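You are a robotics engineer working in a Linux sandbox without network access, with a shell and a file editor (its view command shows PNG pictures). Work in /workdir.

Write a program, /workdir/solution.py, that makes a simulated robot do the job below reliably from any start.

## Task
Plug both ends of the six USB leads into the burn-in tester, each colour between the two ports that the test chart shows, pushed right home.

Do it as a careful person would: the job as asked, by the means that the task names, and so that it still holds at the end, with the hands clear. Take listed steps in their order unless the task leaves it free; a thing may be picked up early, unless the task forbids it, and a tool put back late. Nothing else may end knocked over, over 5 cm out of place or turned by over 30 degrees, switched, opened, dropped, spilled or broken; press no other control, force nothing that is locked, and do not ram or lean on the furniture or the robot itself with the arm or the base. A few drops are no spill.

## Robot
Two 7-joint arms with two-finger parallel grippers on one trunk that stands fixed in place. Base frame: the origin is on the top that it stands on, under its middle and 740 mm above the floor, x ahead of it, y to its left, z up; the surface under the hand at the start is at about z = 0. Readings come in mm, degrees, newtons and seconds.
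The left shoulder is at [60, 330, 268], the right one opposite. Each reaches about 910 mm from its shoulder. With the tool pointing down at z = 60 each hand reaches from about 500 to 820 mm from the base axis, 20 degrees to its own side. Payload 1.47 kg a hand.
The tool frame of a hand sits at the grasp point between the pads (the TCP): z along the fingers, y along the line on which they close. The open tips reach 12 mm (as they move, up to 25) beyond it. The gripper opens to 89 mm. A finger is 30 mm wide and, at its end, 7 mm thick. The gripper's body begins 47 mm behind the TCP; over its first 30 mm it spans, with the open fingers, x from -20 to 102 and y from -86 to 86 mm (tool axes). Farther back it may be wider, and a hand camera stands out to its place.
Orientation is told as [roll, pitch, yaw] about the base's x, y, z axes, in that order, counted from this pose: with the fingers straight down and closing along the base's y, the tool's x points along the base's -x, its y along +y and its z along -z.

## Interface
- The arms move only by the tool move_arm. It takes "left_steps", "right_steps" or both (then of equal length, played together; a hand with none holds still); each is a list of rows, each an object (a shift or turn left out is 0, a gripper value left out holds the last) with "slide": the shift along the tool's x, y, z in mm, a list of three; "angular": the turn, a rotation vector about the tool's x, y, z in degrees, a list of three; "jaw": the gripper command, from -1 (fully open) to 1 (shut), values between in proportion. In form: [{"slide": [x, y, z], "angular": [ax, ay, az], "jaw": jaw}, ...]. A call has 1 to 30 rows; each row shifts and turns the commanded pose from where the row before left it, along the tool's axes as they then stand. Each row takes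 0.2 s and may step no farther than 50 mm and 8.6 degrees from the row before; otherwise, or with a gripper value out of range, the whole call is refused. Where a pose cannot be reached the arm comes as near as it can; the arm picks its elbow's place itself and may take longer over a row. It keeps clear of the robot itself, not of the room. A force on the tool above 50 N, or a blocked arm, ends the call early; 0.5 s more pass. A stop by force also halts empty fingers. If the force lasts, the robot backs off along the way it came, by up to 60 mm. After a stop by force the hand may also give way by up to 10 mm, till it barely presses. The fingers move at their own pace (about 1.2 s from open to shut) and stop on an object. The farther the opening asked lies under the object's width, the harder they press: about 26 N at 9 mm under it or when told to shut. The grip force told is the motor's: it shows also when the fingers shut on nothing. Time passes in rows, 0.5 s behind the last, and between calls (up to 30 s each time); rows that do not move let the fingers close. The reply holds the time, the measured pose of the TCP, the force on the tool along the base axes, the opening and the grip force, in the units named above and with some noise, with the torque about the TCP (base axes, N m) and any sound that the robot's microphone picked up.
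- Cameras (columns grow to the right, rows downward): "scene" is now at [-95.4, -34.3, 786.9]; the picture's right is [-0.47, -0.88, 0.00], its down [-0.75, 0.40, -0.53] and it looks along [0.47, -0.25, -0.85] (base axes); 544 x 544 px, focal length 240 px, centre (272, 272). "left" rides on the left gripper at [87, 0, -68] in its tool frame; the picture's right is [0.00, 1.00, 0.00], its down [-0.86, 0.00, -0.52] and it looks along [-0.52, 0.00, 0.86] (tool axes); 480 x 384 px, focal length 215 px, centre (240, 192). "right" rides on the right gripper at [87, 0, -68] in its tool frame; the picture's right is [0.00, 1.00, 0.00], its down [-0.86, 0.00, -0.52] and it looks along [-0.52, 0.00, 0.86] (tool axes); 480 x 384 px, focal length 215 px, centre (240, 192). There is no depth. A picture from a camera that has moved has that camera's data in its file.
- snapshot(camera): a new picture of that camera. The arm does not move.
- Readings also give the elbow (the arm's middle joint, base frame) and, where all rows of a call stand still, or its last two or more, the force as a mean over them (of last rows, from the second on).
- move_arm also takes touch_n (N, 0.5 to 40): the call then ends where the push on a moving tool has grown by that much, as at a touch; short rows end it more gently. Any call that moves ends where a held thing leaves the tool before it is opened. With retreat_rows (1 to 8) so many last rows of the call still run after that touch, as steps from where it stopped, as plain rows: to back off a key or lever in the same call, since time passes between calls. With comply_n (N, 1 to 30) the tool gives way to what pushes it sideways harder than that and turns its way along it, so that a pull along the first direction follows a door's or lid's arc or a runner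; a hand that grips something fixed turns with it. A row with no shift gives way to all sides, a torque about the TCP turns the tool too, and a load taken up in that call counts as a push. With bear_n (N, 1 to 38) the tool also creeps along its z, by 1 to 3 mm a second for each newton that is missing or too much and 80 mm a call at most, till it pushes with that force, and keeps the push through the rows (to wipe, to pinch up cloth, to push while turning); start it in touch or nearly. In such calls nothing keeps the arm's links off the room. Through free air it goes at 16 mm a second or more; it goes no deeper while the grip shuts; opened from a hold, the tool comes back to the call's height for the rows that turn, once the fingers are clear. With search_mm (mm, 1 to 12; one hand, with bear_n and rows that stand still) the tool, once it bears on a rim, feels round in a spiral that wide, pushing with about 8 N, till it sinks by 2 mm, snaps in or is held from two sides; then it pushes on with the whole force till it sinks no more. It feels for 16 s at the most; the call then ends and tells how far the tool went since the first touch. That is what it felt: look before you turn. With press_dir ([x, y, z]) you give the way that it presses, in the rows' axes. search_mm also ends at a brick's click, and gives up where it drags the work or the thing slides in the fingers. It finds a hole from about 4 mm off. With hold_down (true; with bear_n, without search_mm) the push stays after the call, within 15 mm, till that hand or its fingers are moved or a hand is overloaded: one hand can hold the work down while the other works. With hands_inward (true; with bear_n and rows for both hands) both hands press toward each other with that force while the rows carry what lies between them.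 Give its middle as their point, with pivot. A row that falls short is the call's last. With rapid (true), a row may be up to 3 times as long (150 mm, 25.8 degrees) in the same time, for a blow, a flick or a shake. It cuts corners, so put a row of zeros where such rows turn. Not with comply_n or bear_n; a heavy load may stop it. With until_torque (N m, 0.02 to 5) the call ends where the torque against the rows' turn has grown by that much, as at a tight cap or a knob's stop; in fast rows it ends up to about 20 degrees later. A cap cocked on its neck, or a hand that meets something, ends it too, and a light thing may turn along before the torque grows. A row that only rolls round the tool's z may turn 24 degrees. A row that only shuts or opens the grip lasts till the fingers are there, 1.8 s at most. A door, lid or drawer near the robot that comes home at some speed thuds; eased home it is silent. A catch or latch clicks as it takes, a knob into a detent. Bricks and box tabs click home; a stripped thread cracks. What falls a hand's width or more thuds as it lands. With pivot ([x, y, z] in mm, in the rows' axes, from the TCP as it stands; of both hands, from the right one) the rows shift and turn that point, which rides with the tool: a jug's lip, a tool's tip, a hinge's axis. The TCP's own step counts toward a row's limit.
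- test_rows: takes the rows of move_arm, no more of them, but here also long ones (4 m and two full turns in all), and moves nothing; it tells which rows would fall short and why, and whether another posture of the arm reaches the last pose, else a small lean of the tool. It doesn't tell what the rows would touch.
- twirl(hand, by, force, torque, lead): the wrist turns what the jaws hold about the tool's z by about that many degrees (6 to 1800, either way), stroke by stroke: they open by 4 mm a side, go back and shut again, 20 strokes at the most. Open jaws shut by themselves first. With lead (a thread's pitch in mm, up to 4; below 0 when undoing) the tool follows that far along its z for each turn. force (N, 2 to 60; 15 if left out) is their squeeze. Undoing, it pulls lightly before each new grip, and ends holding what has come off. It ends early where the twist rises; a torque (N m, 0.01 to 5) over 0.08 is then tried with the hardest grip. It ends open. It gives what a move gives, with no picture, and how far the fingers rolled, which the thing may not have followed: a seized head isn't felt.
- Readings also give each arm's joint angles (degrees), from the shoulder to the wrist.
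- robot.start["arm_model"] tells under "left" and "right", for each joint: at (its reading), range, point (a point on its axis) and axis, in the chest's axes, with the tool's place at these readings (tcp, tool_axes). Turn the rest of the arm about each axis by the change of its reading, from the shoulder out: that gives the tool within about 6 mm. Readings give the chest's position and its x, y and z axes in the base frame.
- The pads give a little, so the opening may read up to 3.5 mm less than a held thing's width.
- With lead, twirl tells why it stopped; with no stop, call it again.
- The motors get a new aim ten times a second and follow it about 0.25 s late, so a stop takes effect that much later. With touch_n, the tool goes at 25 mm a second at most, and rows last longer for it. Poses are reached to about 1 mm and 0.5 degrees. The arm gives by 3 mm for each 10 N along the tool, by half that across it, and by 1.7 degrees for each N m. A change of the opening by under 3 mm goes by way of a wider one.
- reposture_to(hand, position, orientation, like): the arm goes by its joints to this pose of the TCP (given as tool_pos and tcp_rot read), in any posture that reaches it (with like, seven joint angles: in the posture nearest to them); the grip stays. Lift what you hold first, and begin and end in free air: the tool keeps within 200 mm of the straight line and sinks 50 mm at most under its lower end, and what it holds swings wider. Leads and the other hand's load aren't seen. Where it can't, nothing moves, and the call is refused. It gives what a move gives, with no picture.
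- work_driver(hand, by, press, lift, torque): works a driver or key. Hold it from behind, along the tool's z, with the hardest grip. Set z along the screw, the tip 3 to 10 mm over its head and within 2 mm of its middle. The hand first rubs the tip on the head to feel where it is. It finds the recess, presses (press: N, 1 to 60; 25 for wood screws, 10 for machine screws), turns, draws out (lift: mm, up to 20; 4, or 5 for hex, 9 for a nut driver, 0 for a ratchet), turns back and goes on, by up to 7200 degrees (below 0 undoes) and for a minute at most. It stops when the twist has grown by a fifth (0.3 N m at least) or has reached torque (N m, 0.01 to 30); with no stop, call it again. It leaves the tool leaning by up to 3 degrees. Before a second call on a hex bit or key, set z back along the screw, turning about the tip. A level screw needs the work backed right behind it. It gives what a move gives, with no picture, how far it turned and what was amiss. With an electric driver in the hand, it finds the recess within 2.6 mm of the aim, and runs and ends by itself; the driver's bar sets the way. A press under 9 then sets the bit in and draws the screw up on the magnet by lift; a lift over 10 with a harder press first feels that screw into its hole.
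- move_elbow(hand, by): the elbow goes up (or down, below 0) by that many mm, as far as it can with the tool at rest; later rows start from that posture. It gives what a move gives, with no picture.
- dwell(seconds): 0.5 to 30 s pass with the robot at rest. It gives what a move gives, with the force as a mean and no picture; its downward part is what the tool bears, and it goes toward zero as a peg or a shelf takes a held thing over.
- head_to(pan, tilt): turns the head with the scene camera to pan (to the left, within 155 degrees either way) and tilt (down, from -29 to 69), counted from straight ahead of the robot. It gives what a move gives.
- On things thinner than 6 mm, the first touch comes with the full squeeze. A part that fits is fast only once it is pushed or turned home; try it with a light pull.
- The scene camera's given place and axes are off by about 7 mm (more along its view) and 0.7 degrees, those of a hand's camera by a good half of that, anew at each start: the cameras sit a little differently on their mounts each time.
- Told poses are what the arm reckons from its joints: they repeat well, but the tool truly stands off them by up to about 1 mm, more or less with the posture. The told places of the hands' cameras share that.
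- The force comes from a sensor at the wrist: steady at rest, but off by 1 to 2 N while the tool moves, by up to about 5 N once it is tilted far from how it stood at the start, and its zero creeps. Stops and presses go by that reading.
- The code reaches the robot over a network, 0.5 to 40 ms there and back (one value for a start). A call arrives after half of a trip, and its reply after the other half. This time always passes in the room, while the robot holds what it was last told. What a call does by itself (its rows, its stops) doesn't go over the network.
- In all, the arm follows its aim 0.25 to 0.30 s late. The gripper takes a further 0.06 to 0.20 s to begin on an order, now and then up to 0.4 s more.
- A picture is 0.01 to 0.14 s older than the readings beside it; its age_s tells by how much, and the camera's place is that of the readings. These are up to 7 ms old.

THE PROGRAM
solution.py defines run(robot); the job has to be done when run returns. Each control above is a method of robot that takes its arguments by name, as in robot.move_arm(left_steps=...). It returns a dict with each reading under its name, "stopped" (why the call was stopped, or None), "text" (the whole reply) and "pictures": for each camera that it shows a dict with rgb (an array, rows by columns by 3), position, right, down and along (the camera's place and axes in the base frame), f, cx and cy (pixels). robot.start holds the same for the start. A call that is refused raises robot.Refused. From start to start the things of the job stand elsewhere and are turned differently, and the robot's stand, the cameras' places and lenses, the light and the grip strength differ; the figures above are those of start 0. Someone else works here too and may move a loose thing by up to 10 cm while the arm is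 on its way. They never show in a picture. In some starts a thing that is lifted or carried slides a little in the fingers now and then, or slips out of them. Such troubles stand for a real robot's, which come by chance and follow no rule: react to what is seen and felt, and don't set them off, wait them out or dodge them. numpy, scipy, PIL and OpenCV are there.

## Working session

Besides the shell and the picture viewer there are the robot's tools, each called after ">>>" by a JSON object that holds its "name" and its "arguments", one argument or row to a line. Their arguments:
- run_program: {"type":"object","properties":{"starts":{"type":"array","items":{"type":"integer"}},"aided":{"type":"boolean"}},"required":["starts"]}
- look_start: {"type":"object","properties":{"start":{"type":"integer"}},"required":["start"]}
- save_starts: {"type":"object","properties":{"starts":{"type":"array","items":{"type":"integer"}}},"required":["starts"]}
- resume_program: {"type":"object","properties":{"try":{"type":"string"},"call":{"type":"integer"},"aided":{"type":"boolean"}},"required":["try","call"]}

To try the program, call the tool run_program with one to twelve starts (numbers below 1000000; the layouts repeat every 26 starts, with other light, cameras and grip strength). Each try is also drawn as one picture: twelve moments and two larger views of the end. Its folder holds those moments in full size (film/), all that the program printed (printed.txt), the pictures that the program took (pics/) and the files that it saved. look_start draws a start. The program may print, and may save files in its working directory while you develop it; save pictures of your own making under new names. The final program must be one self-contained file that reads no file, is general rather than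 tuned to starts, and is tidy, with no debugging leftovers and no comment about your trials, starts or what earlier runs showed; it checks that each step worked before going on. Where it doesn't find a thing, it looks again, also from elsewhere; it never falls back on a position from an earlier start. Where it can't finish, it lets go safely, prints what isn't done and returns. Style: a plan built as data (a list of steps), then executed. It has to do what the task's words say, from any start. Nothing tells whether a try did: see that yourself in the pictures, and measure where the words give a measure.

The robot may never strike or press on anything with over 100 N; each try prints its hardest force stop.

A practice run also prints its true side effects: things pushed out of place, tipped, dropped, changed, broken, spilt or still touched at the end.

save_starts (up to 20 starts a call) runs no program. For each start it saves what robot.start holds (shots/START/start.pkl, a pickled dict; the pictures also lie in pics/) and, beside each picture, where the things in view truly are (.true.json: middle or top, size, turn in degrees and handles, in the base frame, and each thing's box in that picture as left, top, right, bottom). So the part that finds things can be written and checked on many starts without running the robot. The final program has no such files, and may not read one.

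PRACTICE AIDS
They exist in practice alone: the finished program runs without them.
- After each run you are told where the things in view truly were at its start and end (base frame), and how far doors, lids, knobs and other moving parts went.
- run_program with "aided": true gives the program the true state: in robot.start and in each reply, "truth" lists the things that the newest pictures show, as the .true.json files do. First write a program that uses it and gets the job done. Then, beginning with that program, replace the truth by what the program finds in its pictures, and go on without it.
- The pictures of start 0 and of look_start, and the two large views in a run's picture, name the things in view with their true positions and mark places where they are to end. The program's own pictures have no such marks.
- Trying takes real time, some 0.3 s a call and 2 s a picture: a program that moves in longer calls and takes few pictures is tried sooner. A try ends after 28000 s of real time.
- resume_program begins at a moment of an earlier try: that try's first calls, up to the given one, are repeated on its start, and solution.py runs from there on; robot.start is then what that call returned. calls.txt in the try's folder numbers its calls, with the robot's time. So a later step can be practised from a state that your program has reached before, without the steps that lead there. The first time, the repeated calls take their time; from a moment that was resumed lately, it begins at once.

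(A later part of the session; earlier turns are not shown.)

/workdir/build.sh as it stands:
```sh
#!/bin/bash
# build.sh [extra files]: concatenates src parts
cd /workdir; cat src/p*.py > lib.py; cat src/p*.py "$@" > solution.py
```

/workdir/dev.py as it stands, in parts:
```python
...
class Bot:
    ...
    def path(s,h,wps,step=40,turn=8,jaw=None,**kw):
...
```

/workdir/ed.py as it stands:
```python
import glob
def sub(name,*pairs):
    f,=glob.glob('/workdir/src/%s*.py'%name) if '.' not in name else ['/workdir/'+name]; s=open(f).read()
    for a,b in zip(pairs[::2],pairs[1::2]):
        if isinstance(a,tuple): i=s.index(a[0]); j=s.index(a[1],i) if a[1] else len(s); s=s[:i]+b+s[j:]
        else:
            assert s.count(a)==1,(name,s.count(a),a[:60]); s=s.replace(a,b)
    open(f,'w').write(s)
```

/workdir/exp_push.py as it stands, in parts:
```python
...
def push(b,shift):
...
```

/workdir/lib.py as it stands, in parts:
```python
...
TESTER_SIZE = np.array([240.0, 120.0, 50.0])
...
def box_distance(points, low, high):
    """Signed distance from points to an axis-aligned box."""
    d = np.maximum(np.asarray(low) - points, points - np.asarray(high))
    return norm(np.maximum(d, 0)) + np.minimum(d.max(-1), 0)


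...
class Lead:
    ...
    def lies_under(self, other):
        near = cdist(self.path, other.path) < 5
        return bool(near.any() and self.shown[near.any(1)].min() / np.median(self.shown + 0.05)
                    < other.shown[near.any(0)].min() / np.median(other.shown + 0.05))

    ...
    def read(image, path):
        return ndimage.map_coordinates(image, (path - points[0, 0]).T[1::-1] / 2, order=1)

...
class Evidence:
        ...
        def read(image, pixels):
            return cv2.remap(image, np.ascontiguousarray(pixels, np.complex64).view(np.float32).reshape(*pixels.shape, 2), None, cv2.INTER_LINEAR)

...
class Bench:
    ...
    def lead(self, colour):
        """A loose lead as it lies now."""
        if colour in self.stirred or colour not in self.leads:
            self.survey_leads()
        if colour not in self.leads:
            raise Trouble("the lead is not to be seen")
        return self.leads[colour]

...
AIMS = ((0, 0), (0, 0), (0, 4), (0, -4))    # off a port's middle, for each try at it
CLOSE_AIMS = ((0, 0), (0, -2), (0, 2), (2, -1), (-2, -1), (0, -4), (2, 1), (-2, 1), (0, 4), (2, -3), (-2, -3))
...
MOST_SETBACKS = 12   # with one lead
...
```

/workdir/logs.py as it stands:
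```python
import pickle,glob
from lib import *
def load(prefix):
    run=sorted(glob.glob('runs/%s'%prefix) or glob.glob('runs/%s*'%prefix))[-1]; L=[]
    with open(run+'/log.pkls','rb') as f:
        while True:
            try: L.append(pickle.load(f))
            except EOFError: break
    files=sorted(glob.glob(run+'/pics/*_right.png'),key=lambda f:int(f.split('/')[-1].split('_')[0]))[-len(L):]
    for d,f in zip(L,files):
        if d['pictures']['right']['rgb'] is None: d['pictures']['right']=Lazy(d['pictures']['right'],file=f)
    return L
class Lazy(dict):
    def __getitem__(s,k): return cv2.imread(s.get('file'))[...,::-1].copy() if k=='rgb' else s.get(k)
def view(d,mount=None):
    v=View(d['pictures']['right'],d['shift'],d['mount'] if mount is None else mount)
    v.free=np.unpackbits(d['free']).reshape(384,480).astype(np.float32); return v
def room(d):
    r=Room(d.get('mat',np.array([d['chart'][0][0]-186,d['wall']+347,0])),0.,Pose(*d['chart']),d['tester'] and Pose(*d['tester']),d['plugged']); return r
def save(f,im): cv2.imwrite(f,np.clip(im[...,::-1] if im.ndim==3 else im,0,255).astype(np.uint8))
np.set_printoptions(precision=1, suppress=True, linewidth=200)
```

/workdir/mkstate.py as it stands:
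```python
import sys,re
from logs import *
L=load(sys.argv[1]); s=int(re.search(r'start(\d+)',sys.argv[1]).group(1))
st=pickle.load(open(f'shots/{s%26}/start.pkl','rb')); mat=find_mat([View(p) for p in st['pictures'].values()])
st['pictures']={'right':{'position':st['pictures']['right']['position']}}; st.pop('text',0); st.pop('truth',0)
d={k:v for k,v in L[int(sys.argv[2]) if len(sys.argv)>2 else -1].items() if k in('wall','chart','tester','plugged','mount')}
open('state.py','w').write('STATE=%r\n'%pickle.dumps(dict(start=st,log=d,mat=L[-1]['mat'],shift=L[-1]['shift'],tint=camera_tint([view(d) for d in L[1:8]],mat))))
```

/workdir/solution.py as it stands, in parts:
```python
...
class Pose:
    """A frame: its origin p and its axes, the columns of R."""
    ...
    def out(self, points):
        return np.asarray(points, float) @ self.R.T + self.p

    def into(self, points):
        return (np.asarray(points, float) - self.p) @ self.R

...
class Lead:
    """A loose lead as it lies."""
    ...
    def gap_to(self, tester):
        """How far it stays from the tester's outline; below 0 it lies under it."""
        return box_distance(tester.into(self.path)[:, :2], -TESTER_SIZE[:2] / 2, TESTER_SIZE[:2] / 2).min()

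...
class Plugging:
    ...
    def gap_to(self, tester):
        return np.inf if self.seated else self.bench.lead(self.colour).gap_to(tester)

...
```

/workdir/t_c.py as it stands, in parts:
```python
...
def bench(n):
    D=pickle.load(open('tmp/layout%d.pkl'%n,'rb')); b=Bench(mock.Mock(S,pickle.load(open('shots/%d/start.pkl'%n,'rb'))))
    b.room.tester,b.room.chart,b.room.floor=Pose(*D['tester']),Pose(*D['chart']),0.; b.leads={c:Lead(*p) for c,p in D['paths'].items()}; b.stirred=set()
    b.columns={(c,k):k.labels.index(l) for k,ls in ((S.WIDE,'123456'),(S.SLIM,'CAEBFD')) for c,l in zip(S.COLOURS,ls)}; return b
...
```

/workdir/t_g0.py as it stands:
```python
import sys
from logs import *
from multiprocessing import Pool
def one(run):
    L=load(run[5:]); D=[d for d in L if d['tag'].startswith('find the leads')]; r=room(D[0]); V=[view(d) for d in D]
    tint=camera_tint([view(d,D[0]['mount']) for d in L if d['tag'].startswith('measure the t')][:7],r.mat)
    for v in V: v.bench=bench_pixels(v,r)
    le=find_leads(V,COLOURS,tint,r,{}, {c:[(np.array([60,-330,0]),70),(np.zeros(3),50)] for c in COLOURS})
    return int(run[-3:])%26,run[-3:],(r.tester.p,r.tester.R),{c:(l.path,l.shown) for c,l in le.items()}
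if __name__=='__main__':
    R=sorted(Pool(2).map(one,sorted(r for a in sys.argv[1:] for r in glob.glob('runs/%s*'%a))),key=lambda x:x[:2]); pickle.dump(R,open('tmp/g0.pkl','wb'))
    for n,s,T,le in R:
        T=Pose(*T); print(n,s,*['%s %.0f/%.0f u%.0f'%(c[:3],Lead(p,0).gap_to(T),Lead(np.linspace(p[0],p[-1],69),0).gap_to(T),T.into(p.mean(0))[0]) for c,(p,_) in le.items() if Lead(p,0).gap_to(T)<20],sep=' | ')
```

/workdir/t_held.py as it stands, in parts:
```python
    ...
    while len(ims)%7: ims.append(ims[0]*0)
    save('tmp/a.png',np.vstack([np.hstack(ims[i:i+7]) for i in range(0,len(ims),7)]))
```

```bash
cd /workdir && ./build.sh harness.py && python - <<'E'
import pickle
from solution import *
R=pickle.load(open('tmp/g0.pkl','rb'))
COL={'red':(255,0,0),'yellow':(200,200,0),'green':(0,180,0),'blue':(0,100,255),'white':(255,255,255),'black':(0,0,0)}
seen=set(); ims=[]
for n,s,T,le in R:
    if n in seen: continue
    seen.add(n); T=Pose(*T)
    print(n,s,T.p[:2].round(),*['%s %.0f/%.0f u%.0f'%(c[:3],Lead(p,0).gap_to(T),Lead(np.linspace(p[0],p[-1],69),0).gap_to(T),T.into(p.mean(0))[0]) for c,(p,_) in le.items()],sep=' | ')
    if n not in (0,3,4,9,14,15,19,20): continue
    im=np.full((400,500,3),150,np.uint8)
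    P=lambda p:np.int32(np.c_[(T.p[1]+400-p[:,1])/1.6,(T.p[0]+300-p[:,0])/1.6])
    cv2.polylines(im,[P(T.out([(-120,-60,0),(120,-60,0),(120,60,0),(-120,60,0)]))],True,(60,60,60),2)
    cv2.circle(im,P(np.array([[60,-330,0]]))[0].tolist(),40,(90,90,90),2)
    for c,(p,_) in le.items():
        cv2.polylines(im,[P(p)],False,COL[c],2); cv2.circle(im,P(p)[0].tolist(),5,COL[c],-1); cv2.circle(im,P(p)[-1].tolist(),8,COL[c],2)
    cv2.putText(im,str(n),(3,20),0,.7,(0,0,0),2); ims.append(im)
cv2.imwrite('tmp/a.png',np.vstack([np.hstack(ims[:4]),np.hstack(ims[4:])])[...,::-1])
E
```

```text
0 | 234 | [ 344. -332.] | red -60/-59 u-57 | yel 141/146 u259 | gre 119/119 u-293 | blu 37/38 u196 | whi 58/61 u-193 | bla -60/-60 u50
1 | 261 | [ 353. -297.] | red 10/14 u-140 | yel 65/68 u234 | gre 91/98 u-222 | blu 159/164 u295 | whi 58/54 u-136 | bla 27/30 u149
2 | 262 | [ 414. -199.] | red 49/51 u-168 | yel 90/90 u221 | gre 157/158 u-273 | blu 110/108 u241 | whi 63/82 u-123 | bla 49/50 u199
3 | 237 | [ 401. -367.] | red -3/-7 u-139 | yel 21/24 u144 | gre 147/148 u-275 | blu 120/125 u240 | whi 14/25 u-140 | bla 0/-4 u123
4 | 238 | [ 246. -447.] | red -58/-59 u-46 | yel 120/123 u251 | gre 146/153 u-274 | blu 108/120 u247 | whi 80/87 u-206 | bla 0/-7 u123
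5 | 265 | [ 396. -334.] | red -26/-31 u-96 | yel 79/73 u159 | gre 98/98 u-243 | blu 140/142 u263 | whi 55/60 u-185 | bla 52/52 u169
6 | 266 | [ 294. -371.] | red 1/5 u-129 | yel 67/72 u196 | gre 95/95 u-238 | blu 187/187 u316 | whi 63/63 u-186 | bla 28/32 u154
8 | 242 | [ 266. -314.] | red 62/65 u-192 | yel 104/103 u239 | gre 154/162 u-283 | blu 94/94 u239 | whi 103/103 u-236 | bla -59/-54 u66
9 | 243 | [ 284. -163.] | red -58/-60 u-60 | yel 81/83 u241 | gre 86/86 u-229 | blu 99/100 u236 | whi 42/42 u-189 | bla 1/-4 u125
11 | 271 | [ 402. -240.] | red 21/23 u-138 | yel 99/104 u205 | gre 138/140 u-250 | blu 134/132 u266 | whi 72/91 u-66 | bla 45/45 u171
12 | 246 | [ 385. -194.] | red 5/3 u-102 | yel 72/73 u202 | gre 125/131 u-236 | blu 44/51 u185 | whi 69/66 u-186 | bla 11/23 u143
13 | 273 | [ 332. -290.] | red -53/-59 u-63 | yel 62/65 u181 | gre 125/125 u-285 | blu 149/149 u284 | whi 75/75 u-213 | bla 65/69 u197
14 | 248 | [ 351. -330.] | red -37/-42 u-79 | yel 89/85 u213 | gre 130/131 u-261 | blu 156/156 u309 | whi 78/78 u-214 | bla -52/-38 u79
15 | 249 | [ 272. -329.] | red -59/-59 u-39 | yel 92/87 u208 | gre 118/119 u-278 | blu 101/136 u242 | whi -23/-20 u-119 | bla 5/6 u122
16 | 276 | [ 323. -290.] | red 30/32 u-150 | yel 102/101 u225 | gre 118/118 u-305 | blu 126/129 u233 | whi 86/84 u-221 | bla -42/-38 u83
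18 | 252 | [ 315. -314.] | red 21/20 u-143 | yel 14/9 u113 | gre 136/136 u-307 | blu 122/124 u240 | whi 90/91 u-226 | bla -59/-58 u61
19 | 253 | [ 363. -408.] | red -42/-45 u-77 | yel 80/82 u204 | gre 70/76 u-195 | blu 49/49 u187 | whi 58/53 u-184 | bla -59/-59 u40
20 | 254 | [ 351. -428.] | red -59/-58 u-35 | yel 52/68 u195 | gre 114/114 u-238 | blu 177/181 u302 | whi 79/80 u-236 | bla 92/89 u213
22 | 282 | [ 338. -394.] | red 46/48 u-104 | yel 43/41 u166 | gre 134/143 u-239 | blu 162/163 u270 | whi 87/83 u-206 | bla 41/43 u219
23 | 257 | [ 385. -291.] | red 22/27 u-153 | yel 75/51 u143 | gre 164/160 u-263 | blu 103/106 u229 | whi 94/102 u-232 | bla 21/24 u120
```

View /workdir/tmp/a.png

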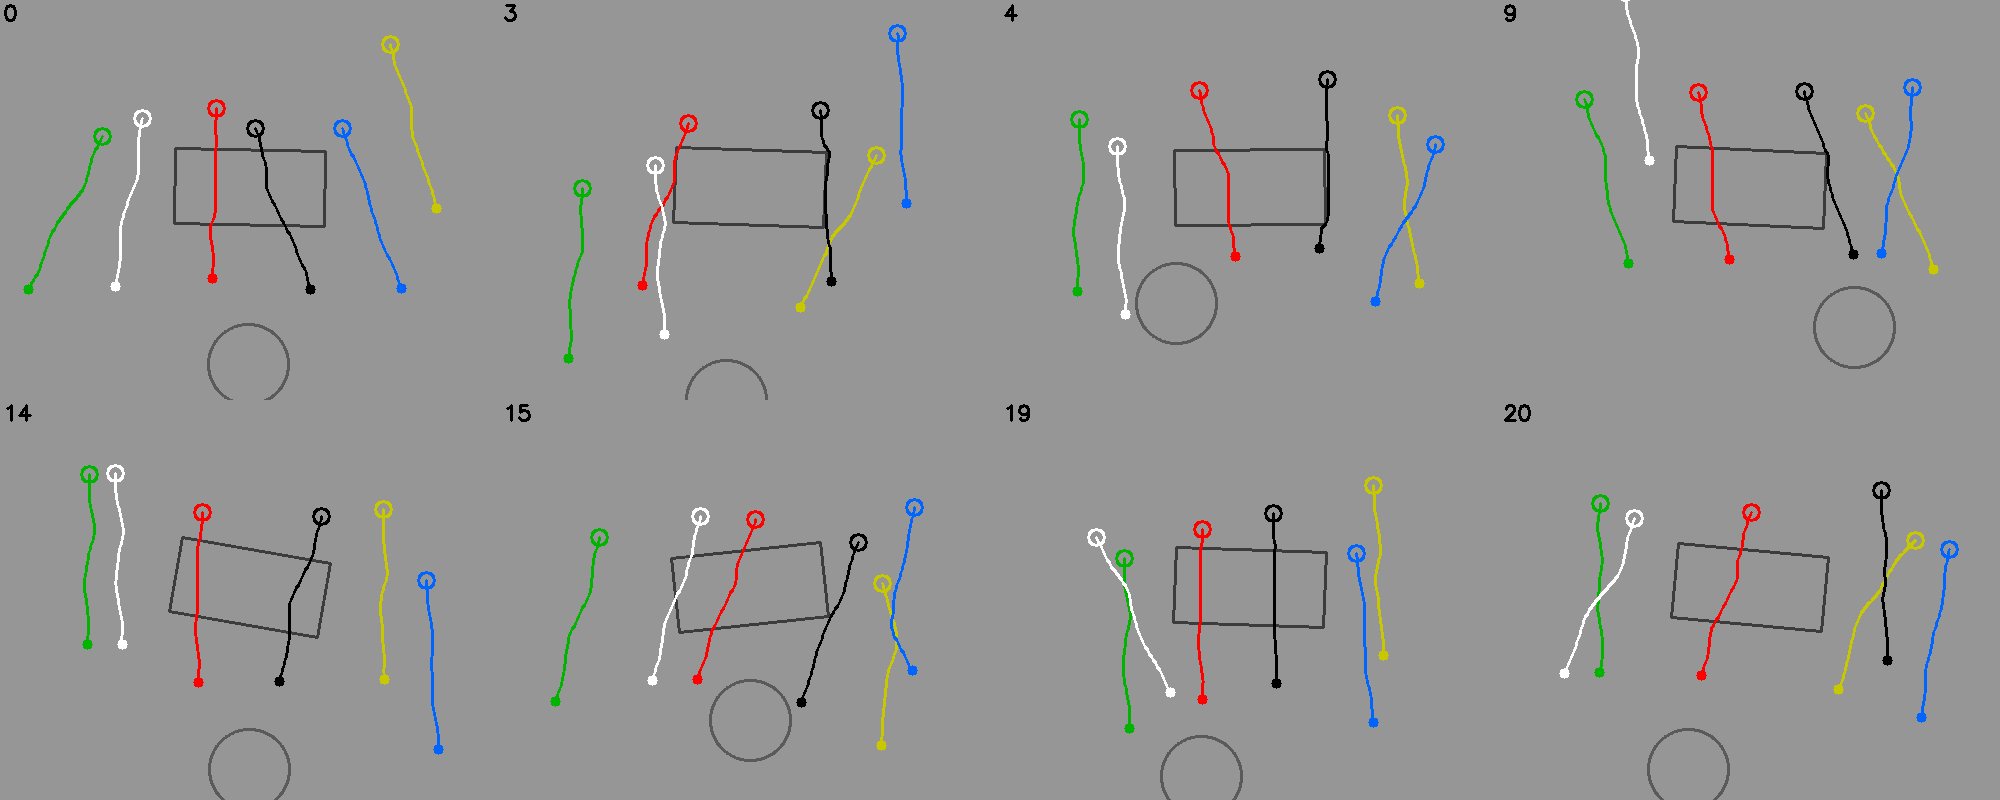

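```bash
cd /workdir && python - <<'E'
from ed import sub
sub('p8c','CLOSE_AIMS = ((0, 0), (0, -2), (0, 2), (2, -1), (-2, -1), (0, -4), (2, 1), (-2, 1), (0, 4), (2, -3), (-2, -3))\n','',
 'AIMS[:2] if self.left.holds else CLOSE_AIMS if self.bench.tester_rolls else AIMS','AIMS[:2] if self.left.holds else AIMS')
sub('p7',('    @property\n    def tester_rolls','    def photograph'),'')
sub('p6a','''        return box_distance(tester.into(self.path)[:, :2], -TESTER_SIZE[:2] / 2, TESTER_SIZE[:2] / 2).min()
''','''        return outline_distance(tester, self.path).min()
''',
'''LEAD_POINTS = 69 ''','''def outline_distance(tester, points):
    return box_distance(tester.into(points)[..., :2], -TESTER_SIZE[:2] / 2, TESTER_SIZE[:2] / 2)


LEAD_POINTS = 69 ''',
'''    shaded = box_distance(room.tester.into(points)[..., :2], -TESTER_SIZE[:2] / 2, TESTER_SIZE[:2] / 2) < 18
''','''    shaded = outline_distance(room.tester, points) < 18
''',
'''def fit_ends(''','''def bridged(path, tester):
    """A lead's way made straight where it runs by the tester, whose shadow looks like a black cable."""
    index = np.arange(LEAD_POINTS)
    kept = (outline_distance(tester, path) > 22) | (np.minimum(index, index[::-1]) < 4)
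    return np.column_stack([np.interp(index, index[kept], values) for values in path[kept].T])


def fit_ends(''',
'''            leads[colour] = Lead(path, read(like, path))''','''            leads[colour] = Lead(bridged(path, room.tester) if colour == "black" else path, read(like, path))''')
sub('p8a','''    return min([Lead(lead.path[[0, -1]], None).gap_to(tester) for lead in bench.leads.values()], default=99)''',
'''    return min([outline_distance(tester, lead.path[[0, -1]]).min() for lead in bench.leads.values()], default=99)''')
sub('p9','''def lead_order(bench, works):
    """The loose leads: the uncovered and the upper ones first, and from the tester outward."""
    waiting, order = [colour for colour in bench.loose if works[colour].setbacks < MOST_SETBACKS], []
''','''def urgent_leads(bench):
    """With a lead under each half, the tester rolls off at a push. Gives one of these leads and those in the way of freeing it."""
    tester = bench.room.tester
    under = {colour: tester.into(lead.path.mean(0))[0] for colour, lead in bench.leads.items() if lead.gap_to(tester) < -2}
    if not under or min(under.values()) * max(under.values()) > 0:
        return set()
    beside = tester @ Pose((max(under.values()) - 165) * X)
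    return {max(under, key=under.get)} | {colour for colour, lead in bench.leads.items() if colour not in under and lead.gap_to(beside) < 20}


def lead_order(bench, works):
    """The loose leads: the uncovered, the upper and the urgent ones first, and from the tester outward."""
    waiting, order, urgent = [colour for colour in bench.loose if works[colour].setbacks < MOST_SETBACKS], [], urgent_leads(bench)
''','''            return works[colour].setbacks // 2, 2, 0, 0
''','''            return works[colour].setbacks // 2, 2
''','''        covered = gap <= works[colour].wanted_gap
        return works[colour].setbacks // 2, covered, sum(lead.lies_under(other) for other in others) + 1.5 * hemmed_in, -along if covered else gap
''','''        covered, buried = gap <= works[colour].wanted_gap, sum(lead.lies_under(other) for other in others) + 1.5 * hemmed_in
        return works[colour].setbacks // 2, covered and colour not in urgent, buried, colour not in urgent, covered, -along if covered else gap
''')
E
./build.sh harness.py; export OMP_NUM_THREADS=1 OPENBLAS_NUM_THREADS=1; grep -n "box_distance" src/*.py; time python t_g0.py 046 047 048 | cut -c1-150; cat surveys.py
```

```text
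src/p1_base.py:104:def box_distance(points, low, high):
src/p2_kin.py:51:        found += [box_distance(points - self.mat, (near, right, -50), (far, 900, top)) for near, far, right, top in NEIGHBOURS]
src/p2_kin.py:54:            found.append(box_distance(local, (-CHART_SIZE[0] / 2, -99, -130), (CHART_SIZE[0] / 2, CHART_SIZE[1] + 5, 0)))
src/p2_kin.py:55:            found.append(box_distance(local, (-900, -99, -130), (self.chart.p[1] - self.mat[1] - 357, CHART_SIZE[1] + 5, 15)))
src/p2_kin.py:59:            found.append(box_distance(local, TESTER_SIZE * (-0.5, -0.5, -2), TESTER_SIZE * (0.5, 0.5, 0)))
src/p2_kin.py:60:            found += [box_distance(local, (u - 8, v - 4, -9), (u + 8, v + 4, 27)) for u, v in self.plugged]
src/p2_kin.py:68:        return box_distance(self.tester.into(points), (min(columns) - 25, -50, -300), (max(columns) + 25, 50, 135))
src/p2_kin.py:171:                 box_distance(centres, (-110, -25, 0), (-25, 25, 900)) - padded - 10,
src/p2_kin.py:172:                 box_distance(centres, (-60, -45, 0), (45, 45, 130)) - padded - 5]
src/p6a_leads.py:56:    return box_distance(tester.into(points)[..., :2], -TESTER_SIZE[:2] / 2, TESTER_SIZE[:2] / 2)
src/p8b_drag.py:7:    return (box_distance(tips.into(discs[:, :3])[:, :2], -half, half) - discs[:, 3]).min()
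0 | 234 | red -60/-59 u-57 | bla -60/-60 u53
0 | 286 | red -59/-59 u-57 | bla -59/-59 u54
1 | 261 | red 10/14 u-140
2 | 262
3 | 237 | red -3/-7 u-139 | whi 14/25 u-140 | bla -5/-4 u122
4 | 238 | red -58/-59 u-46 | bla -5/-7 u120
4 | 264 | red -59/-60 u-55 | bla -8/-10 u117
4 | 290 | red -58/-60 u-55 | bla -7/-9 u117
4 | 316 | red -59/-60 u-49 | bla -8/-9 u117
5 | 265 | red -26/-31 u-96
6 | 266 | red 1/5 u-129
8 | 242 | bla -54/-54 u69
8 | 294 | bla -54/-53 u70
9 | 243 | red -58/-60 u-60 | bla -2/-4 u125
9 | 295 | red -58/-60 u-60 | bla -2/-4 u125
11 | 271
12 | 246 | red 5/3 u-102 | bla 14/23 u143
12 | 298 | red 5/4 u-102 | bla 13/23 u143
13 | 273 | red -53/-59 u-63
14 | 248 | red -37/-42 u-79 | bla -38/-38 u83
14 | 300 | red -42/-43 u-76 | bla -39/-39 u83
15 | 249 | red -59/-59 u-39 | whi -23/-20 u-119 | bla 6/6 u122
15 | 275 | red -60/-59 u-39 | whi -21/-20 u-119 | bla 7/6 u122
15 | 301 | red -59/-59 u-37 | whi -25/-21 u-117 | bla 6/6 u122
15 | 327 | red -59/-59 u-39 | whi -24/-20 u-118 | bla 5/4 u121
16 | 276 | bla -37/-38 u83
18 | 252 | yel 14/9 u113 | bla -58/-58 u62
18 | 278 | yel 14/9 u113 | bla -58/-59 u62
19 | 253 | red -42/-45 u-77 | bla -59/-59 u40
19 | 279 | red -43/-45 u-77 | bla -59/-59 u40
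19 | 305 | red -43/-45 u-77 | bla -60/-60 u40
19 | 331 | red -42/-45 u-77 | bla -59/-59 u40
20 | 254 | red -59/-58 u-35
20 | 306 | red -59/-58 u-36
22 | 282
23 | 257
from logs import *
RUN={**{n:'013_start%d'%n for n in (0,1,2,3,4,5,7,8,9,10,11)},**{n:'021_start%d'%n for n in (13,14,18,19,20)},**{n:'022_start%d'%n for n in (6,12,15,16,21,22,23,24,25)}}
def survey(n):
    A=load(RUN[n]); idx=[i for i,d in enumerate(A) if d['tag'].startswith('over')][:6]; L=[A[i] for i in idx]; V=[view(d) for d in L]
    T={}
    for d in (A if RUN[n].startswith('013') else A[:idx[-1]+1]):
        for t in d['truth'] or []: T.setdefault(t['name'],t)
    st=pickle.load(open('shots/%d/start.pkl'%n,'rb')); R=room(L[0]); R.mat=find_mat([View(p) for p in st['pictures'].values()])[0]
    for v in V: v.bench=bench_pixels(v,R)
    return V,R,T,camera_tint(V,R.mat)
real	1m35.801s
user	2m48.783s
sys	0m1.872s
```

```bash
cd /workdir && python - <<'E'
from ed import sub
sub('p8c','self.wanted_gap = -2   #','self.wanted_gap = 0    #')
sub('p9','lead.gap_to(tester) < -2}','lead.gap_to(tester) < 0}')
sub('p6a','path) > 22) |','path) > 26) |')
E
./build.sh harness.py; export OMP_NUM_THREADS=1 OPENBLAS_NUM_THREADS=1; python - <<'E'
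import pickle
from solution import *
for n in range(26):
    if n==17: continue
    D=pickle.load(open('tmp/layout%d.pkl'%n,'rb')); p,s=D['paths']['black']; T=Pose(*D['tester']); D['paths']['black']=bridged(p,T),s
    print(n,round(Lead(p,0).gap_to(T)),round(Lead(D['paths']['black'][0],0).gap_to(T)),end=' | '); pickle.dump(D,open('tmp/layout%d.pkl'%n,'wb'))
E
time timeout 570 python t_mock.py 0 3 4 9 14 19 15 6
```

```text
0 -59 -60 | 1 27 27 | 2 50 50 | 3 0 -3 | 4 0 -8 | 5 53 53 | 6 28 28 | 7 27 27 | 8 -59 -54 | 9 2 -2 | 10 49 49 | 11 46 46 | 12 11 14 | 13 66 66 | 14 -50 -38 | 15 4 7 | 16 -29 -38 | 18 -57 -57 | 19 -59 -59 | 20 92 92 | 21 58 58 | 22 41 41 | 23 21 22 | 24 81 81 | 25 19 17 | 0 [cpu 34 t 953 gap 13] whi gre bla:TILT(-27,135)4/20/-15 bla blu yel:drag(i11,tilt0,40,60) yel red:TILT(-6,-240)20/4/-15 red put:SLIDE(33,105)20/4/-15
3 [cpu 23 t 1008 gap 13] whi blu gre yel bla:TILT(-14,45)20/20/-15 bla red:TILT(-17,-90)20/20/-30 red put:SLIDE(31,45)20/20/-30
4 [cpu 63 t 1439 gap 13] bla:TILT(45,45)20/20/-15 bla whi:drag(i35,tilt0,200,20) whi yel blu gre:drag(i20,tilt6,100,-20) gre:drag(i1,tilt7,80,-20) gre red:TILT(16,-150)27/4/-15 red:drag(i1,tilt7,-60,-140) red put:SLIDE(-59,107)27/4/-15
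9 [cpu 57 t 1142 gap 13] whi bla:TILT(2,45)20/20/-15 bla:drag(i23,tilt6,120,-20) bla yel:drag(i50,tilt0,120,160) yel gre blu:drag(i5,tilt25,160,20) blu red:TILT(8,-135)20/4/-15 red put:SLIDE(-10,90)20/4/-15
14 [cpu 31 t 973 gap 13] whi bla:TILT(15,89)4/20/-15 bla yel gre blu:drag(i14,tilt6,80,80) blu red:TILT(-31,-177)4/4/-15 red put:SLIDE(16,92)20/4/-15
19 [cpu 27 t 848 gap 13] green lead: pick it up: the arm has no room for it 62
whi black lead: get the tester out of the way: there is no place for the tester 165
blu yel red:TILT(-2,-90)20/4/-15 red:drag(i8,tilt0,100,40) red put:TILT(2,87)20/4/-15 Not done: the green lead is not plugged in at both ends.
Not done: the black lead is not plugged in at both ends.
15 [cpu 70 t 1223 gap 12] bla:drag(i23,tilt0,80,-120) bla yel blu gre red:TILT(-16,-134)20/4/-15 red:drag(i17,tilt0,120,140) red whi:drag(i0,tilt25,60,60) whi put:SLIDE(16,134)20/4/-15
6 [cpu 36 t 889 gap 13] red bla whi:drag(i14,tilt0,140,-20) whi yel gre:drag(i1,tilt0,160,-40) gre blu:drag(i56,tilt6,80,180) blu
real	3m7.764s
user	5m32.979s
sys	0m5.227s
```

```bash
cd /workdir && export OMP_NUM_THREADS=1 OPENBLAS_NUM_THREADS=1; MS=9 WHY="pick it up" timeout 570 python t_mock.py 19 | cut -c1-400 | head -40; cat src/p3_arm.py
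```

```text
19 [cpu 36 t 1142 gap 13] WHY green lead: pick it up the arm cannot get there 10 self3 leg1 [ 149 -216 27 ] q[115 -11 -52 166 157 -23 -94 ] | 10 J5 leg1 [ 149 -216 27 ] q[ 108 -10 -47 165 161 -22 -100 ]
gre whi bla:TILT(-11,135)4/20/-15 bla blu yel red:TILT(-6,-225)20/4/-15 red:drag(i8,tilt0,100,80) red put:SLIDE(18,90)20/4/-15
# ---------------------------------------------------------------- moving the arm

TOOL_AT_ZERO = np.diag([-1.0, 1.0, -1.0])
OPEN = 22.0            # the fingers' opening on the way to a plug
FREE_HEIGHT = 280.0    # of the TCP, clear of all that is on the bench


def read_pose(reply, side):
    return Pose(reply[side + "_tool_pos"], Rotation.from_euler("xyz", reply[side + "_tcp_rot"], degrees=True).as_matrix() @ TOOL_AT_ZERO)


def pose_arguments(pose):
    return {"position": pose.p.tolist(), "orientation": Rotation.from_matrix(pose.R @ TOOL_AT_ZERO).as_euler("xyz", degrees=True).tolist()}


def rows_along(start, poses):
    return [{"slide": a.into(b.p).tolist(), "angular": np.degrees(rotvec(a.R.T @ b.R)).tolist()}
            for a, b in zip([start] + poses, poses)]


def raised(pose, height):
    return pose.shifted(max(0.0, height - pose.p[2]) * Z)


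def jaw_row(opening):
    return {"jaw": float(np.clip(1 - opening / 44.5, -1, 1))}


@dataclass
class Approach:
    """One way for the right arm to go about a piece of work."""
    pose: Pose       # where it begins, in free air
    legs: list       # the way on from there
    detail: object   # what the work needs to know of this choice
    height: float = FREE_HEIGHT    # at which the hand travels there


class Arm:
    """The right arm with its gripper and camera."""

    def __init__(self, robot, room):
        self.robot, self.room, self.reply = robot, room, robot.start
        self.model = Kinematics(robot.start, "right")
        self.aim = self.pose    # the commanded pose
        self.entry = self.pose  # where the last approach began
        self.balked = []        # where the latest approaches that went wrong began
        self.trail = []         # the poses that it came by in its present posture, the latest first
        self.camera_shift = self.pose.out(CAMERA_PLACE) - robot.start["pictures"]["right"]["position"]
        self.mount = np.zeros(6)    # how the camera sits off its told pose
        self.asked_opening, self.heard = None, ""

    @property
    def pose(self):
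        return read_pose(self.reply, "right")

    @property
    def posture(self):
        return np.radians(self.reply["right_joint angles"])

    @property
    def opening(self):
        return self.reply["right_width"]

    @property
    def force(self):
        return np.array(self.reply.get("right_mean force", self.reply["right_wrist_force"]))

    def note(self, reply):
        self.reply = reply
        self.heard += str(reply.get("heard") or "")
        return reply["stopped"]

    def give_up_move(self, stopped):
        """After a stop that the tool did not feel, a link is against something: eases off to where there is most room."""
        self.aim, self.balked = self.pose, self.balked[-9:] + [self.entry] * 2
        if norm(self.force) < 6 and "blocked" in stopped:
            places = self.aim.p + 25 * unit(list(product((-1, 0, 1), repeat=3)))
            q, miss = self.model.solve(np.tile(self.posture, (len(places), 1)), Pose(places, self.aim.R), 4)
            free = Pose(places[np.argmax(self.model.clearance(q, self.room, self.opening) - 10 * miss)], self.aim.R)
            self.note(self.robot.move_arm(right_steps=rows_along(self.aim, self.aim.steps_to(free, 8, 8)), touch_n=8))
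            self.aim = self.pose
        raise Trouble(f"the arm was stopped ({stopped})")

    def move(self, *waypoints, mm=35.0, degrees=8.0, touch=None, settle=0):
        """Goes straight through the waypoints at so many mm and degrees a row. Tells whether a touch ended it."""
        poses = subdivide(self.aim, waypoints, mm, degrees) + [waypoints[-1]] * settle
        options = {} if touch is None else {"touch_n": touch}
        self.trail = [*waypoints[-2::-1], self.aim, *self.trail][:12]
        for i in range(0, len(poses), 30):
            part = poses[i:i + 30]
            stopped = self.note(self.robot.move_arm(right_steps=rows_along(self.aim, part), **options))
            if stopped and "as much as was asked" in stopped:
                here = self.pose
                self.aim = min([self.aim] + subdivide(self.aim, part, 0.25, 0.25), key=lambda pose: np.hypot(*pose.gap(here)))
                return True
            if stopped:
                self.give_up_move(stopped)
            self.aim = part[-1]
            far, angle = self.aim.gap(self.pose)
            if far > 6 + 0.4 * norm(self.force) or angle > 5:
                self.aim, self.balked = self.pose, self.balked[-9:] + [self.entry]
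                raise FellShort("the arm fell short of its way")
        return False

    def shift(self, by, **options):
        return self.move(self.aim.shifted(by), **options)

    def press(self, direction, newtons, rows=6, **options):
        """Bears in a direction with a force; the commanded pose is then unknown until `relax`."""
        stopped = self.note(self.robot.move_arm(right_steps=[{}] * rows, bear_n=newtons, press_dir=(direction @ self.pose.R).tolist(), **options))
        if stopped and "passed its limit" in stopped:
            self.give_up_move(stopped)
        return stopped

    def relax(self, unloaded):
        """Gives way till the force is about what it was in free air."""
        for _ in range(5):
            push = self.force - unloaded
            if norm(push) < 3.5:
                break
            self.note(self.robot.move_arm(right_steps=[{"slide": (push * (0.12, 0.12, 0.27) @ self.pose.R).tolist()}, {}]))
        self.aim = self.pose

    def grip(self, opening):
        if opening != self.asked_opening:
            self.note(self.robot.move_arm(right_steps=[jaw_row(opening)]))
        self.asked_opening = opening
        return self.opening

    def rest(self, seconds=0.5):
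        self.note(self.robot.dwell(seconds=seconds))

    def grade(self, *legs):
        return self.model.follow(self.posture[None], self.aim, legs, self.opening)[1][0]

    def ways_out(self, pose, height):
        """Ways from a pose up into the open, well away from the robot and the wall."""
        base, high = self.model.base, raised(pose, height)
        out = np.maximum(pose.p, (150, self.room.wall_y + 200, 0)) * (1, 1, 0) - base
        for reach in ((310, 480), (380, 400)):
            end = Pose(base + unit(out) * np.clip(norm(out), *reach) + high.p[2] * Z, pose.R)
            yield from ([high, end], [pose.part_way(high, 0.5), end], [end])

    def rise(self, height):
        """Goes up into the open, as near to a height as its posture allows. From a dead end it first goes back as it came."""
        back = [raised(pose, self.aim.p[2]) for pose in (self.aim, *self.trail)]
        least = min(0, self.grade(([self.aim], self.room)) - 1)
        for (count, pose), part in product(enumerate(back), (1, 0.75, 0.5, 0)):
            ways = [back[1:count + 1] + way for way in self.ways_out(pose, pose.p[2] + part * (height - pose.p[2]))]
            grades = np.minimum([self.grade((way, self.room)) for way in ways], 10)
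            if grades.max() >= least:
                self.move(*ways[np.argmax(grades)], mm=48)
                return

    def keep_clear(self, balls):
        """Steps aside from where the other arm is going to be or, if that is not enough, goes over to the wall's side."""
        swept, best = replace(self.room, other_arm=balls, shy=True), (-np.inf, self.aim)
        for shift in sorted(product((0, 60, 120), (0, -60, 60, -120), (0, 60, -60)), key=norm):
            q, grade = self.model.follow(self.posture[None], self.aim, [([self.aim.shifted(shift)], self.room)], self.opening)
            margin = min(grade[0], self.model.clearance(q, swept, self.opening)[0])
            best = max(best, (margin, self.aim.shifted(shift)), key=lambda pair: pair[0])
            if margin > 3:
                break
        NOTE('clear', round(best[0]))
        if best[0] < -12:
            refuges = [Pose((x, self.room.wall_y + y, z), hand_axes(facing)) for facing, x, y, z in product((0, 180), (400, 470), (170, 260), (300, 400))]
            with suppress(NoWay):
                return self.enter(Approach(pose, [([pose], replace(swept, shy=False))], None) for pose in refuges)
        return self.move(best[1])

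    def turn_joints(self, q):
        """Goes by the joints to a posture not far off. Tells whether the robot took the order."""
        pose = self.model.pose(q)
        try:
            stopped = self.note(self.robot.reposture_to(hand="right", **pose_arguments(pose), like=np.degrees(q).tolist()))
        except self.robot.Refused:
            return False
        self.aim, self.trail = pose, []
        if stopped:
            self.give_up_move(stopped)
        return True

    def route_to(self, goal, detour):
        berths = (70, 40, 10) if self.asked_opening == 0 and self.opening > 3 else ()
        routes = (self.model.route(self.posture, goal, replace(self.room, shy=True), self.opening, detour, berth) for berth in (*berths, -np.inf))
        return next(filter(None, routes), None)

    def take_posture(self, goal):
        """Goes to a posture by the joints, round the things of the room. With a load, the robot takes only short strides."""
        route, stuck = [], False
        for _ in range(50):
            route = route or self.route_to(goal, stuck)
            if route is None:
                break
            far = np.abs(route[0] - self.posture)
            for count in sorted({1 + int(far[:6].max() / 0.8), *(1 + int(far.max() / stride) for stride in (0.8, 0.5, 0.3, 0.15))}):
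                q = self.posture + (route[0] - self.posture) / count
                stuck = not self.turn_joints(q)
                if not stuck:
                    break
            if not stuck and count == len(route) == 1:
                return
            route = [] if stuck or np.abs(q - self.posture).max() > 0.3 else route[count == 1:]
        raise NoWay("no free way for the arm")

    def plan_entry(self, pose, legs, height):
        """The grade, the posture in the open and the way from there that suit a pose and the legs after it best."""
        model, shy, best = self.model, replace(self.room, shy=True), (-np.inf, -1.0, None, None)
        if not all(room.takes_hand(p, self.opening) for poses, room in [([pose], shy), *legs] for p in poses):
            return best[1:]
        q = model.postures(pose, self.posture, 400)
        grade = model.follow(q, pose, [([pose], shy), *legs], self.opening)[1]
        q, grade = q[grade >= 0], grade[grade >= 0]
        for way in self.ways_out(pose, height) if len(q) else ():
            outside, onward = model.follow(q, pose, [(way, shy)], self.opening)
            whole = np.minimum.reduce([grade, onward, model.clearance(outside, shy, self.opening)])
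            merit = np.minimum(whole, 16) - 100 * (whole < 0) - 0.8 * norm(outside - self.posture) - model.swivel(q) / 40
            i = np.argmax(merit)
            if merit[i] > best[0]:
                best = merit[i], whole[i], outside[i], way[::-1] + [pose]
            if best[1] >= min(10, grade.max() - 1):
                break
        return best[1:]

    def go(self, pose, *legs, height=FREE_HEIGHT, least=0):
        """Goes to a pose in free air, in a posture from which it can go on along the legs with at least some grade."""
        shy, plan = replace(self.room, shy=True), None
        ways = [[pose], [raised(self.aim, height), raised(pose, height), pose]]
        if not shy.takes_hand(pose, self.opening):
            raise NoWay("no room for the hand")
        for attempt in range(4):
            grades = [self.grade((way, shy), *legs) for way in ways]
            way = ways[np.argmax(np.minimum(grades, 10))]
            if max(grades) < 10:
                plan = plan or self.plan_entry(pose, legs, height)
            if max(grades) >= (10 if plan is None else max(least, plan[0] - 4) if attempt == 0 else 0):
                return self.move(*way, mm=48, settle=2)
            if plan[0] < least:
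                break
            self.rise(height)
            self.take_posture(plan[1])
            ways = [[pose], plan[2]]
        raise NoWay("the arm cannot get there")

    def untried(self, approaches):
        return (way for way in approaches if sum(np.hypot(*way.pose.gap(pose)) < 15 for pose in self.balked) < 2)

    def enter(self, approaches):
        """Goes to the beginning of the first approach that it has room for, and gives that one's detail."""
        for way in self.untried(approaches):
            self.entry = way.pose
            with suppress(NoWay, FellShort):
                self.go(way.pose, *way.legs, height=way.height, least=2)
                return way.detail
        self.entry = self.aim
        raise NoWay("the arm has no room for it")

    def back_out(self):
        """Opens the fingers and draws them off whatever they are at."""
        self.grip(max(self.opening, OPEN + 3))
        self.aim = self.pose
        far, angle = self.aim.gap(self.entry)
        poses = [self.entry] * (far < 90 and angle < 25) + [(self.aim @ Pose(-30 * Z)).shifted(up * Z) for up in (30, 0)] + [self.aim]
        self.move(max(poses, key=lambda pose: min(self.grade(([pose], self.room)), -6)), mm=15)

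    def could_enter(self, approaches, room, opening=OPEN, least=6):
        trial = copy(self)
        trial.room, trial.reply = room, dict(self.reply, right_width=opening)
        return any(trial.plan_entry(way.pose, way.legs, way.height)[0] >= least for way in self.untried(approaches))

    def look(self):
        view = View(self.robot.snapshot(camera="right")["pictures"]["right"], self.camera_shift, self.mount)
        half = self.opening / 2
        for s in (-1, 1):
            for near, far, low, high, x in ((-1.5, 9, 5, 28, 17), (-1.5, 16, -25, 12, 17), (-1.5, 22, -45, -17, 21), (10, 75, -55, -26, 18)):
                corners = [(a, s * (half + b), c) for a in (-x, x) for b in (near, far) for c in (low, high)]
                cv2.fillConvexPoly(view.free, cv2.convexHull(view.project(self.pose.out(corners)).astype(np.int32)), 0)
        view.free[335:] = 0
        return view


class LeftHand:
    """The left hand, which holds a lead by the front of its slim plug. Its poses are told as those of that plug."""

    GRIP = Pose((FINGER_HALF_WIDTH - 4.5, 9 - FINGER_REACH, 0), np.column_stack([X, -Z, Y]))    # in the plug's frame
    HEIGHT = 440.0
    PARKED = 15.0    # the arm's heading when it is out of the way

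    def __init__(self, arm):
        self.arm, self.robot, self.model = arm, arm.robot, Kinematics(arm.robot.start, "left")
        self.aim = self.pose

    @property
    def pose(self):
        return read_pose(self.arm.reply, "left") @ self.GRIP.inverse()

    @property
    def opening(self):
        return self.arm.reply["left_width"]

    @property
    def force(self):
        return np.array(self.arm.reply["left_wrist_force"])

    @property
    def holds(self):
        return abs(self.opening - SLIM.body[2]) < 2

    def station(self, place, height=HEIGHT, dip=0.0, reach=(560, 850)):
        """The pose over a place, or as near as suits the arm, with the arm pointing straight at it."""
        out = (place - self.model.base) * (1, 1, 0)
        return Pose(self.model.base + unit(out) * np.clip(norm(out), *reach) + height * Z, turn(Z, heading(out) - 90) @ turn(Y, dip))

    def drawn_in(self, bearing):
        return self.station(self.model.base + toward(bearing), 510, reach=(440, 440))

    def behind(self, pose, aside=0.0):
        """Where it is drawn in before it reaches for a pose: not so far round that it would brush the right shoulder."""
        return self.drawn_in(max(heading(pose.p - self.model.base), -58) + aside)

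    def posture(self, pose):
        tool = pose @ self.GRIP
        return self.model.solve_from(np.radians([[0, 10, 0, 125, 0, -50 - 100 * tool.R[2, 2], 0]]), tool)[0][0]

    def shape(self, first, *onward):
        """Balls that cover the arm on its way through some poses."""
        postures = [self.posture(first)[None]]
        for pose in subdivide(first, onward, 60, 20):
            postures.append(self.model.solve(postures[-1], pose @ self.GRIP, 4)[0])
        centres, radii = self.model.balls(np.concatenate(postures), 12.0)
        radii[:len(ARM_BALLS)] += 10
        kept = np.unique(np.round(centres / radii[:, None] * 2).reshape(-1, 3), axis=0, return_index=True)[1]
        return centres.reshape(-1, 3)[kept], np.tile(radii, len(postures))[kept]

    def _note(self, reply, aim):
        stopped, self.aim = self.arm.note(reply), aim
        if stopped or aim.gap(self.pose)[0] > 10 + norm(self.force):
            self.aim = self.pose
            raise Trouble(f"the left arm was stopped ({stopped})") if stopped else FellShort("the left arm fell short of its way")

    def rows(self, poses):
        return rows_along(self.aim @ self.GRIP, [pose @ self.GRIP for pose in poses])

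    def move(self, *waypoints, mm=35.0):
        poses = subdivide(self.aim, waypoints, mm, 7) + [waypoints[-1]]
        for i in range(0, len(poses), 30):
            self._note(self.robot.move_arm(left_steps=self.rows(poses[i:i + 30])), poses[i:i + 30][-1])

    def move_with_right(self, pose, waypoints, mm=18.0):
        """Goes to a pose while the right hand goes through its waypoints."""
        arm = self.arm
        right = subdivide(arm.aim, waypoints, mm, 7)
        left = [self.aim.part_way(pose, (k + 1) / len(right)) for k in range(len(right))]
        for i in range(0, len(right), 30):
            reply = self.robot.move_arm(left_steps=self.rows(left[i:i + 30]), right_steps=rows_along(arm.aim, right[i:i + 30]))
            arm.aim = read_pose(reply, "right") if reply["stopped"] else right[i:i + 30][-1]
            self._note(reply, left[i:i + 30][-1])

    def grip(self, opening):
        self._note(self.robot.move_arm(left_steps=[jaw_row(opening)]), self.aim)
        return self.opening

    def swing(self, pose):
        """Goes to a pose by the joints, which also sets the elbow upright."""
        self._note(self.robot.reposture_to(hand="left", **pose_arguments(pose @ self.GRIP), like=np.degrees(self.posture(pose)).tolist()), pose)

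    def arc(self, *postures):
        """The poses that the hand passes when the joints turn evenly from each posture to the next."""
        line = np.concatenate([np.linspace(a, b, 5)[1:] for a, b in zip(postures, postures[1:])])
        return [self.model.pose(q) @ self.GRIP.inverse() for q in line]

    def get_ready(self):
        self.grip(24)
        self.move(Pose((420, 120, 440), self.aim.R), mm=44)
        self.move(*self.arc(np.radians(self.arm.reply["left_joint angles"]), self.posture(self.drawn_in(self.PARKED))), mm=44)
        self.swing(self.drawn_in(self.PARKED))

    def way_in(self, pose):
        """The poses by which it comes to a station, and leaves it."""
        return [self.behind(pose, 25), self.behind(pose), pose @ Pose((9, -40, 0)), pose]

    def way_down(self, pose):
        """The poses by which it comes down to the bench, and leaves it."""
        drawn_in = self.behind(pose)
        upright = Pose(drawn_in.p - 130 * Z, pose.R)
        first, last = self.posture(drawn_in), self.posture(upright)
        return [drawn_in, *self.arc(first, np.r_[last[:6], first[6]], last), raised(pose, 255), raised(pose, 85), pose]

    def come(self, pose):
        _, drawn_in, before, _ = self.way_in(pose)
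        self.arm.room.other_arm = self.shape(pose)
        self.swing(drawn_in)
        self.move(before, mm=44)
        self.move(pose @ Pose(8 * X), pose @ Pose(8 * X), pose, mm=15)

    def come_down(self, pose):
        drawn_in, *way, _ = self.way_down(pose)
        self.grip(0)
        self.swing(drawn_in)
        self.move(*way, mm=40)
        self.move(pose, mm=10)

    def _draw_in(self, opening):
        if self.aim.R[2, 1] < -0.3:
            self.move(*self.way_down(self.aim)[::-1], mm=40)
        self.grip(opening)
        if self.aim.gap(self.behind(self.aim))[0] > 20:
            _, drawn_in, before, _ = self.way_in(self.aim)
            self.move(self.aim @ Pose(6 * X), before, before, drawn_in, mm=44)

    def draw_in(self, opening):
        """Where the two arms have come too near to move on, first this one gives room, and then both."""
        for both in (False, True):
            with suppress(FellShort):
                return self._draw_in(opening)
            with suppress(FellShort):
                self.move(self.aim.shifted((35, 45, 0)))
            if both:
                self.arm.keep_clear(self.shape(self.aim))
        return self._draw_in(opening)

    def park(self):
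        """Lets go and gets out of the way."""
        self.draw_in(24)
        if self.aim.gap(self.drawn_in(self.PARKED))[0] > 20:
            self.swing(self.drawn_in(self.PARKED))
        self.arm.room.other_arm = None
```

```bash
cd /workdir && ./build.sh harness.py && cp -r src tmp/src_050
```

```text
(no output)
```

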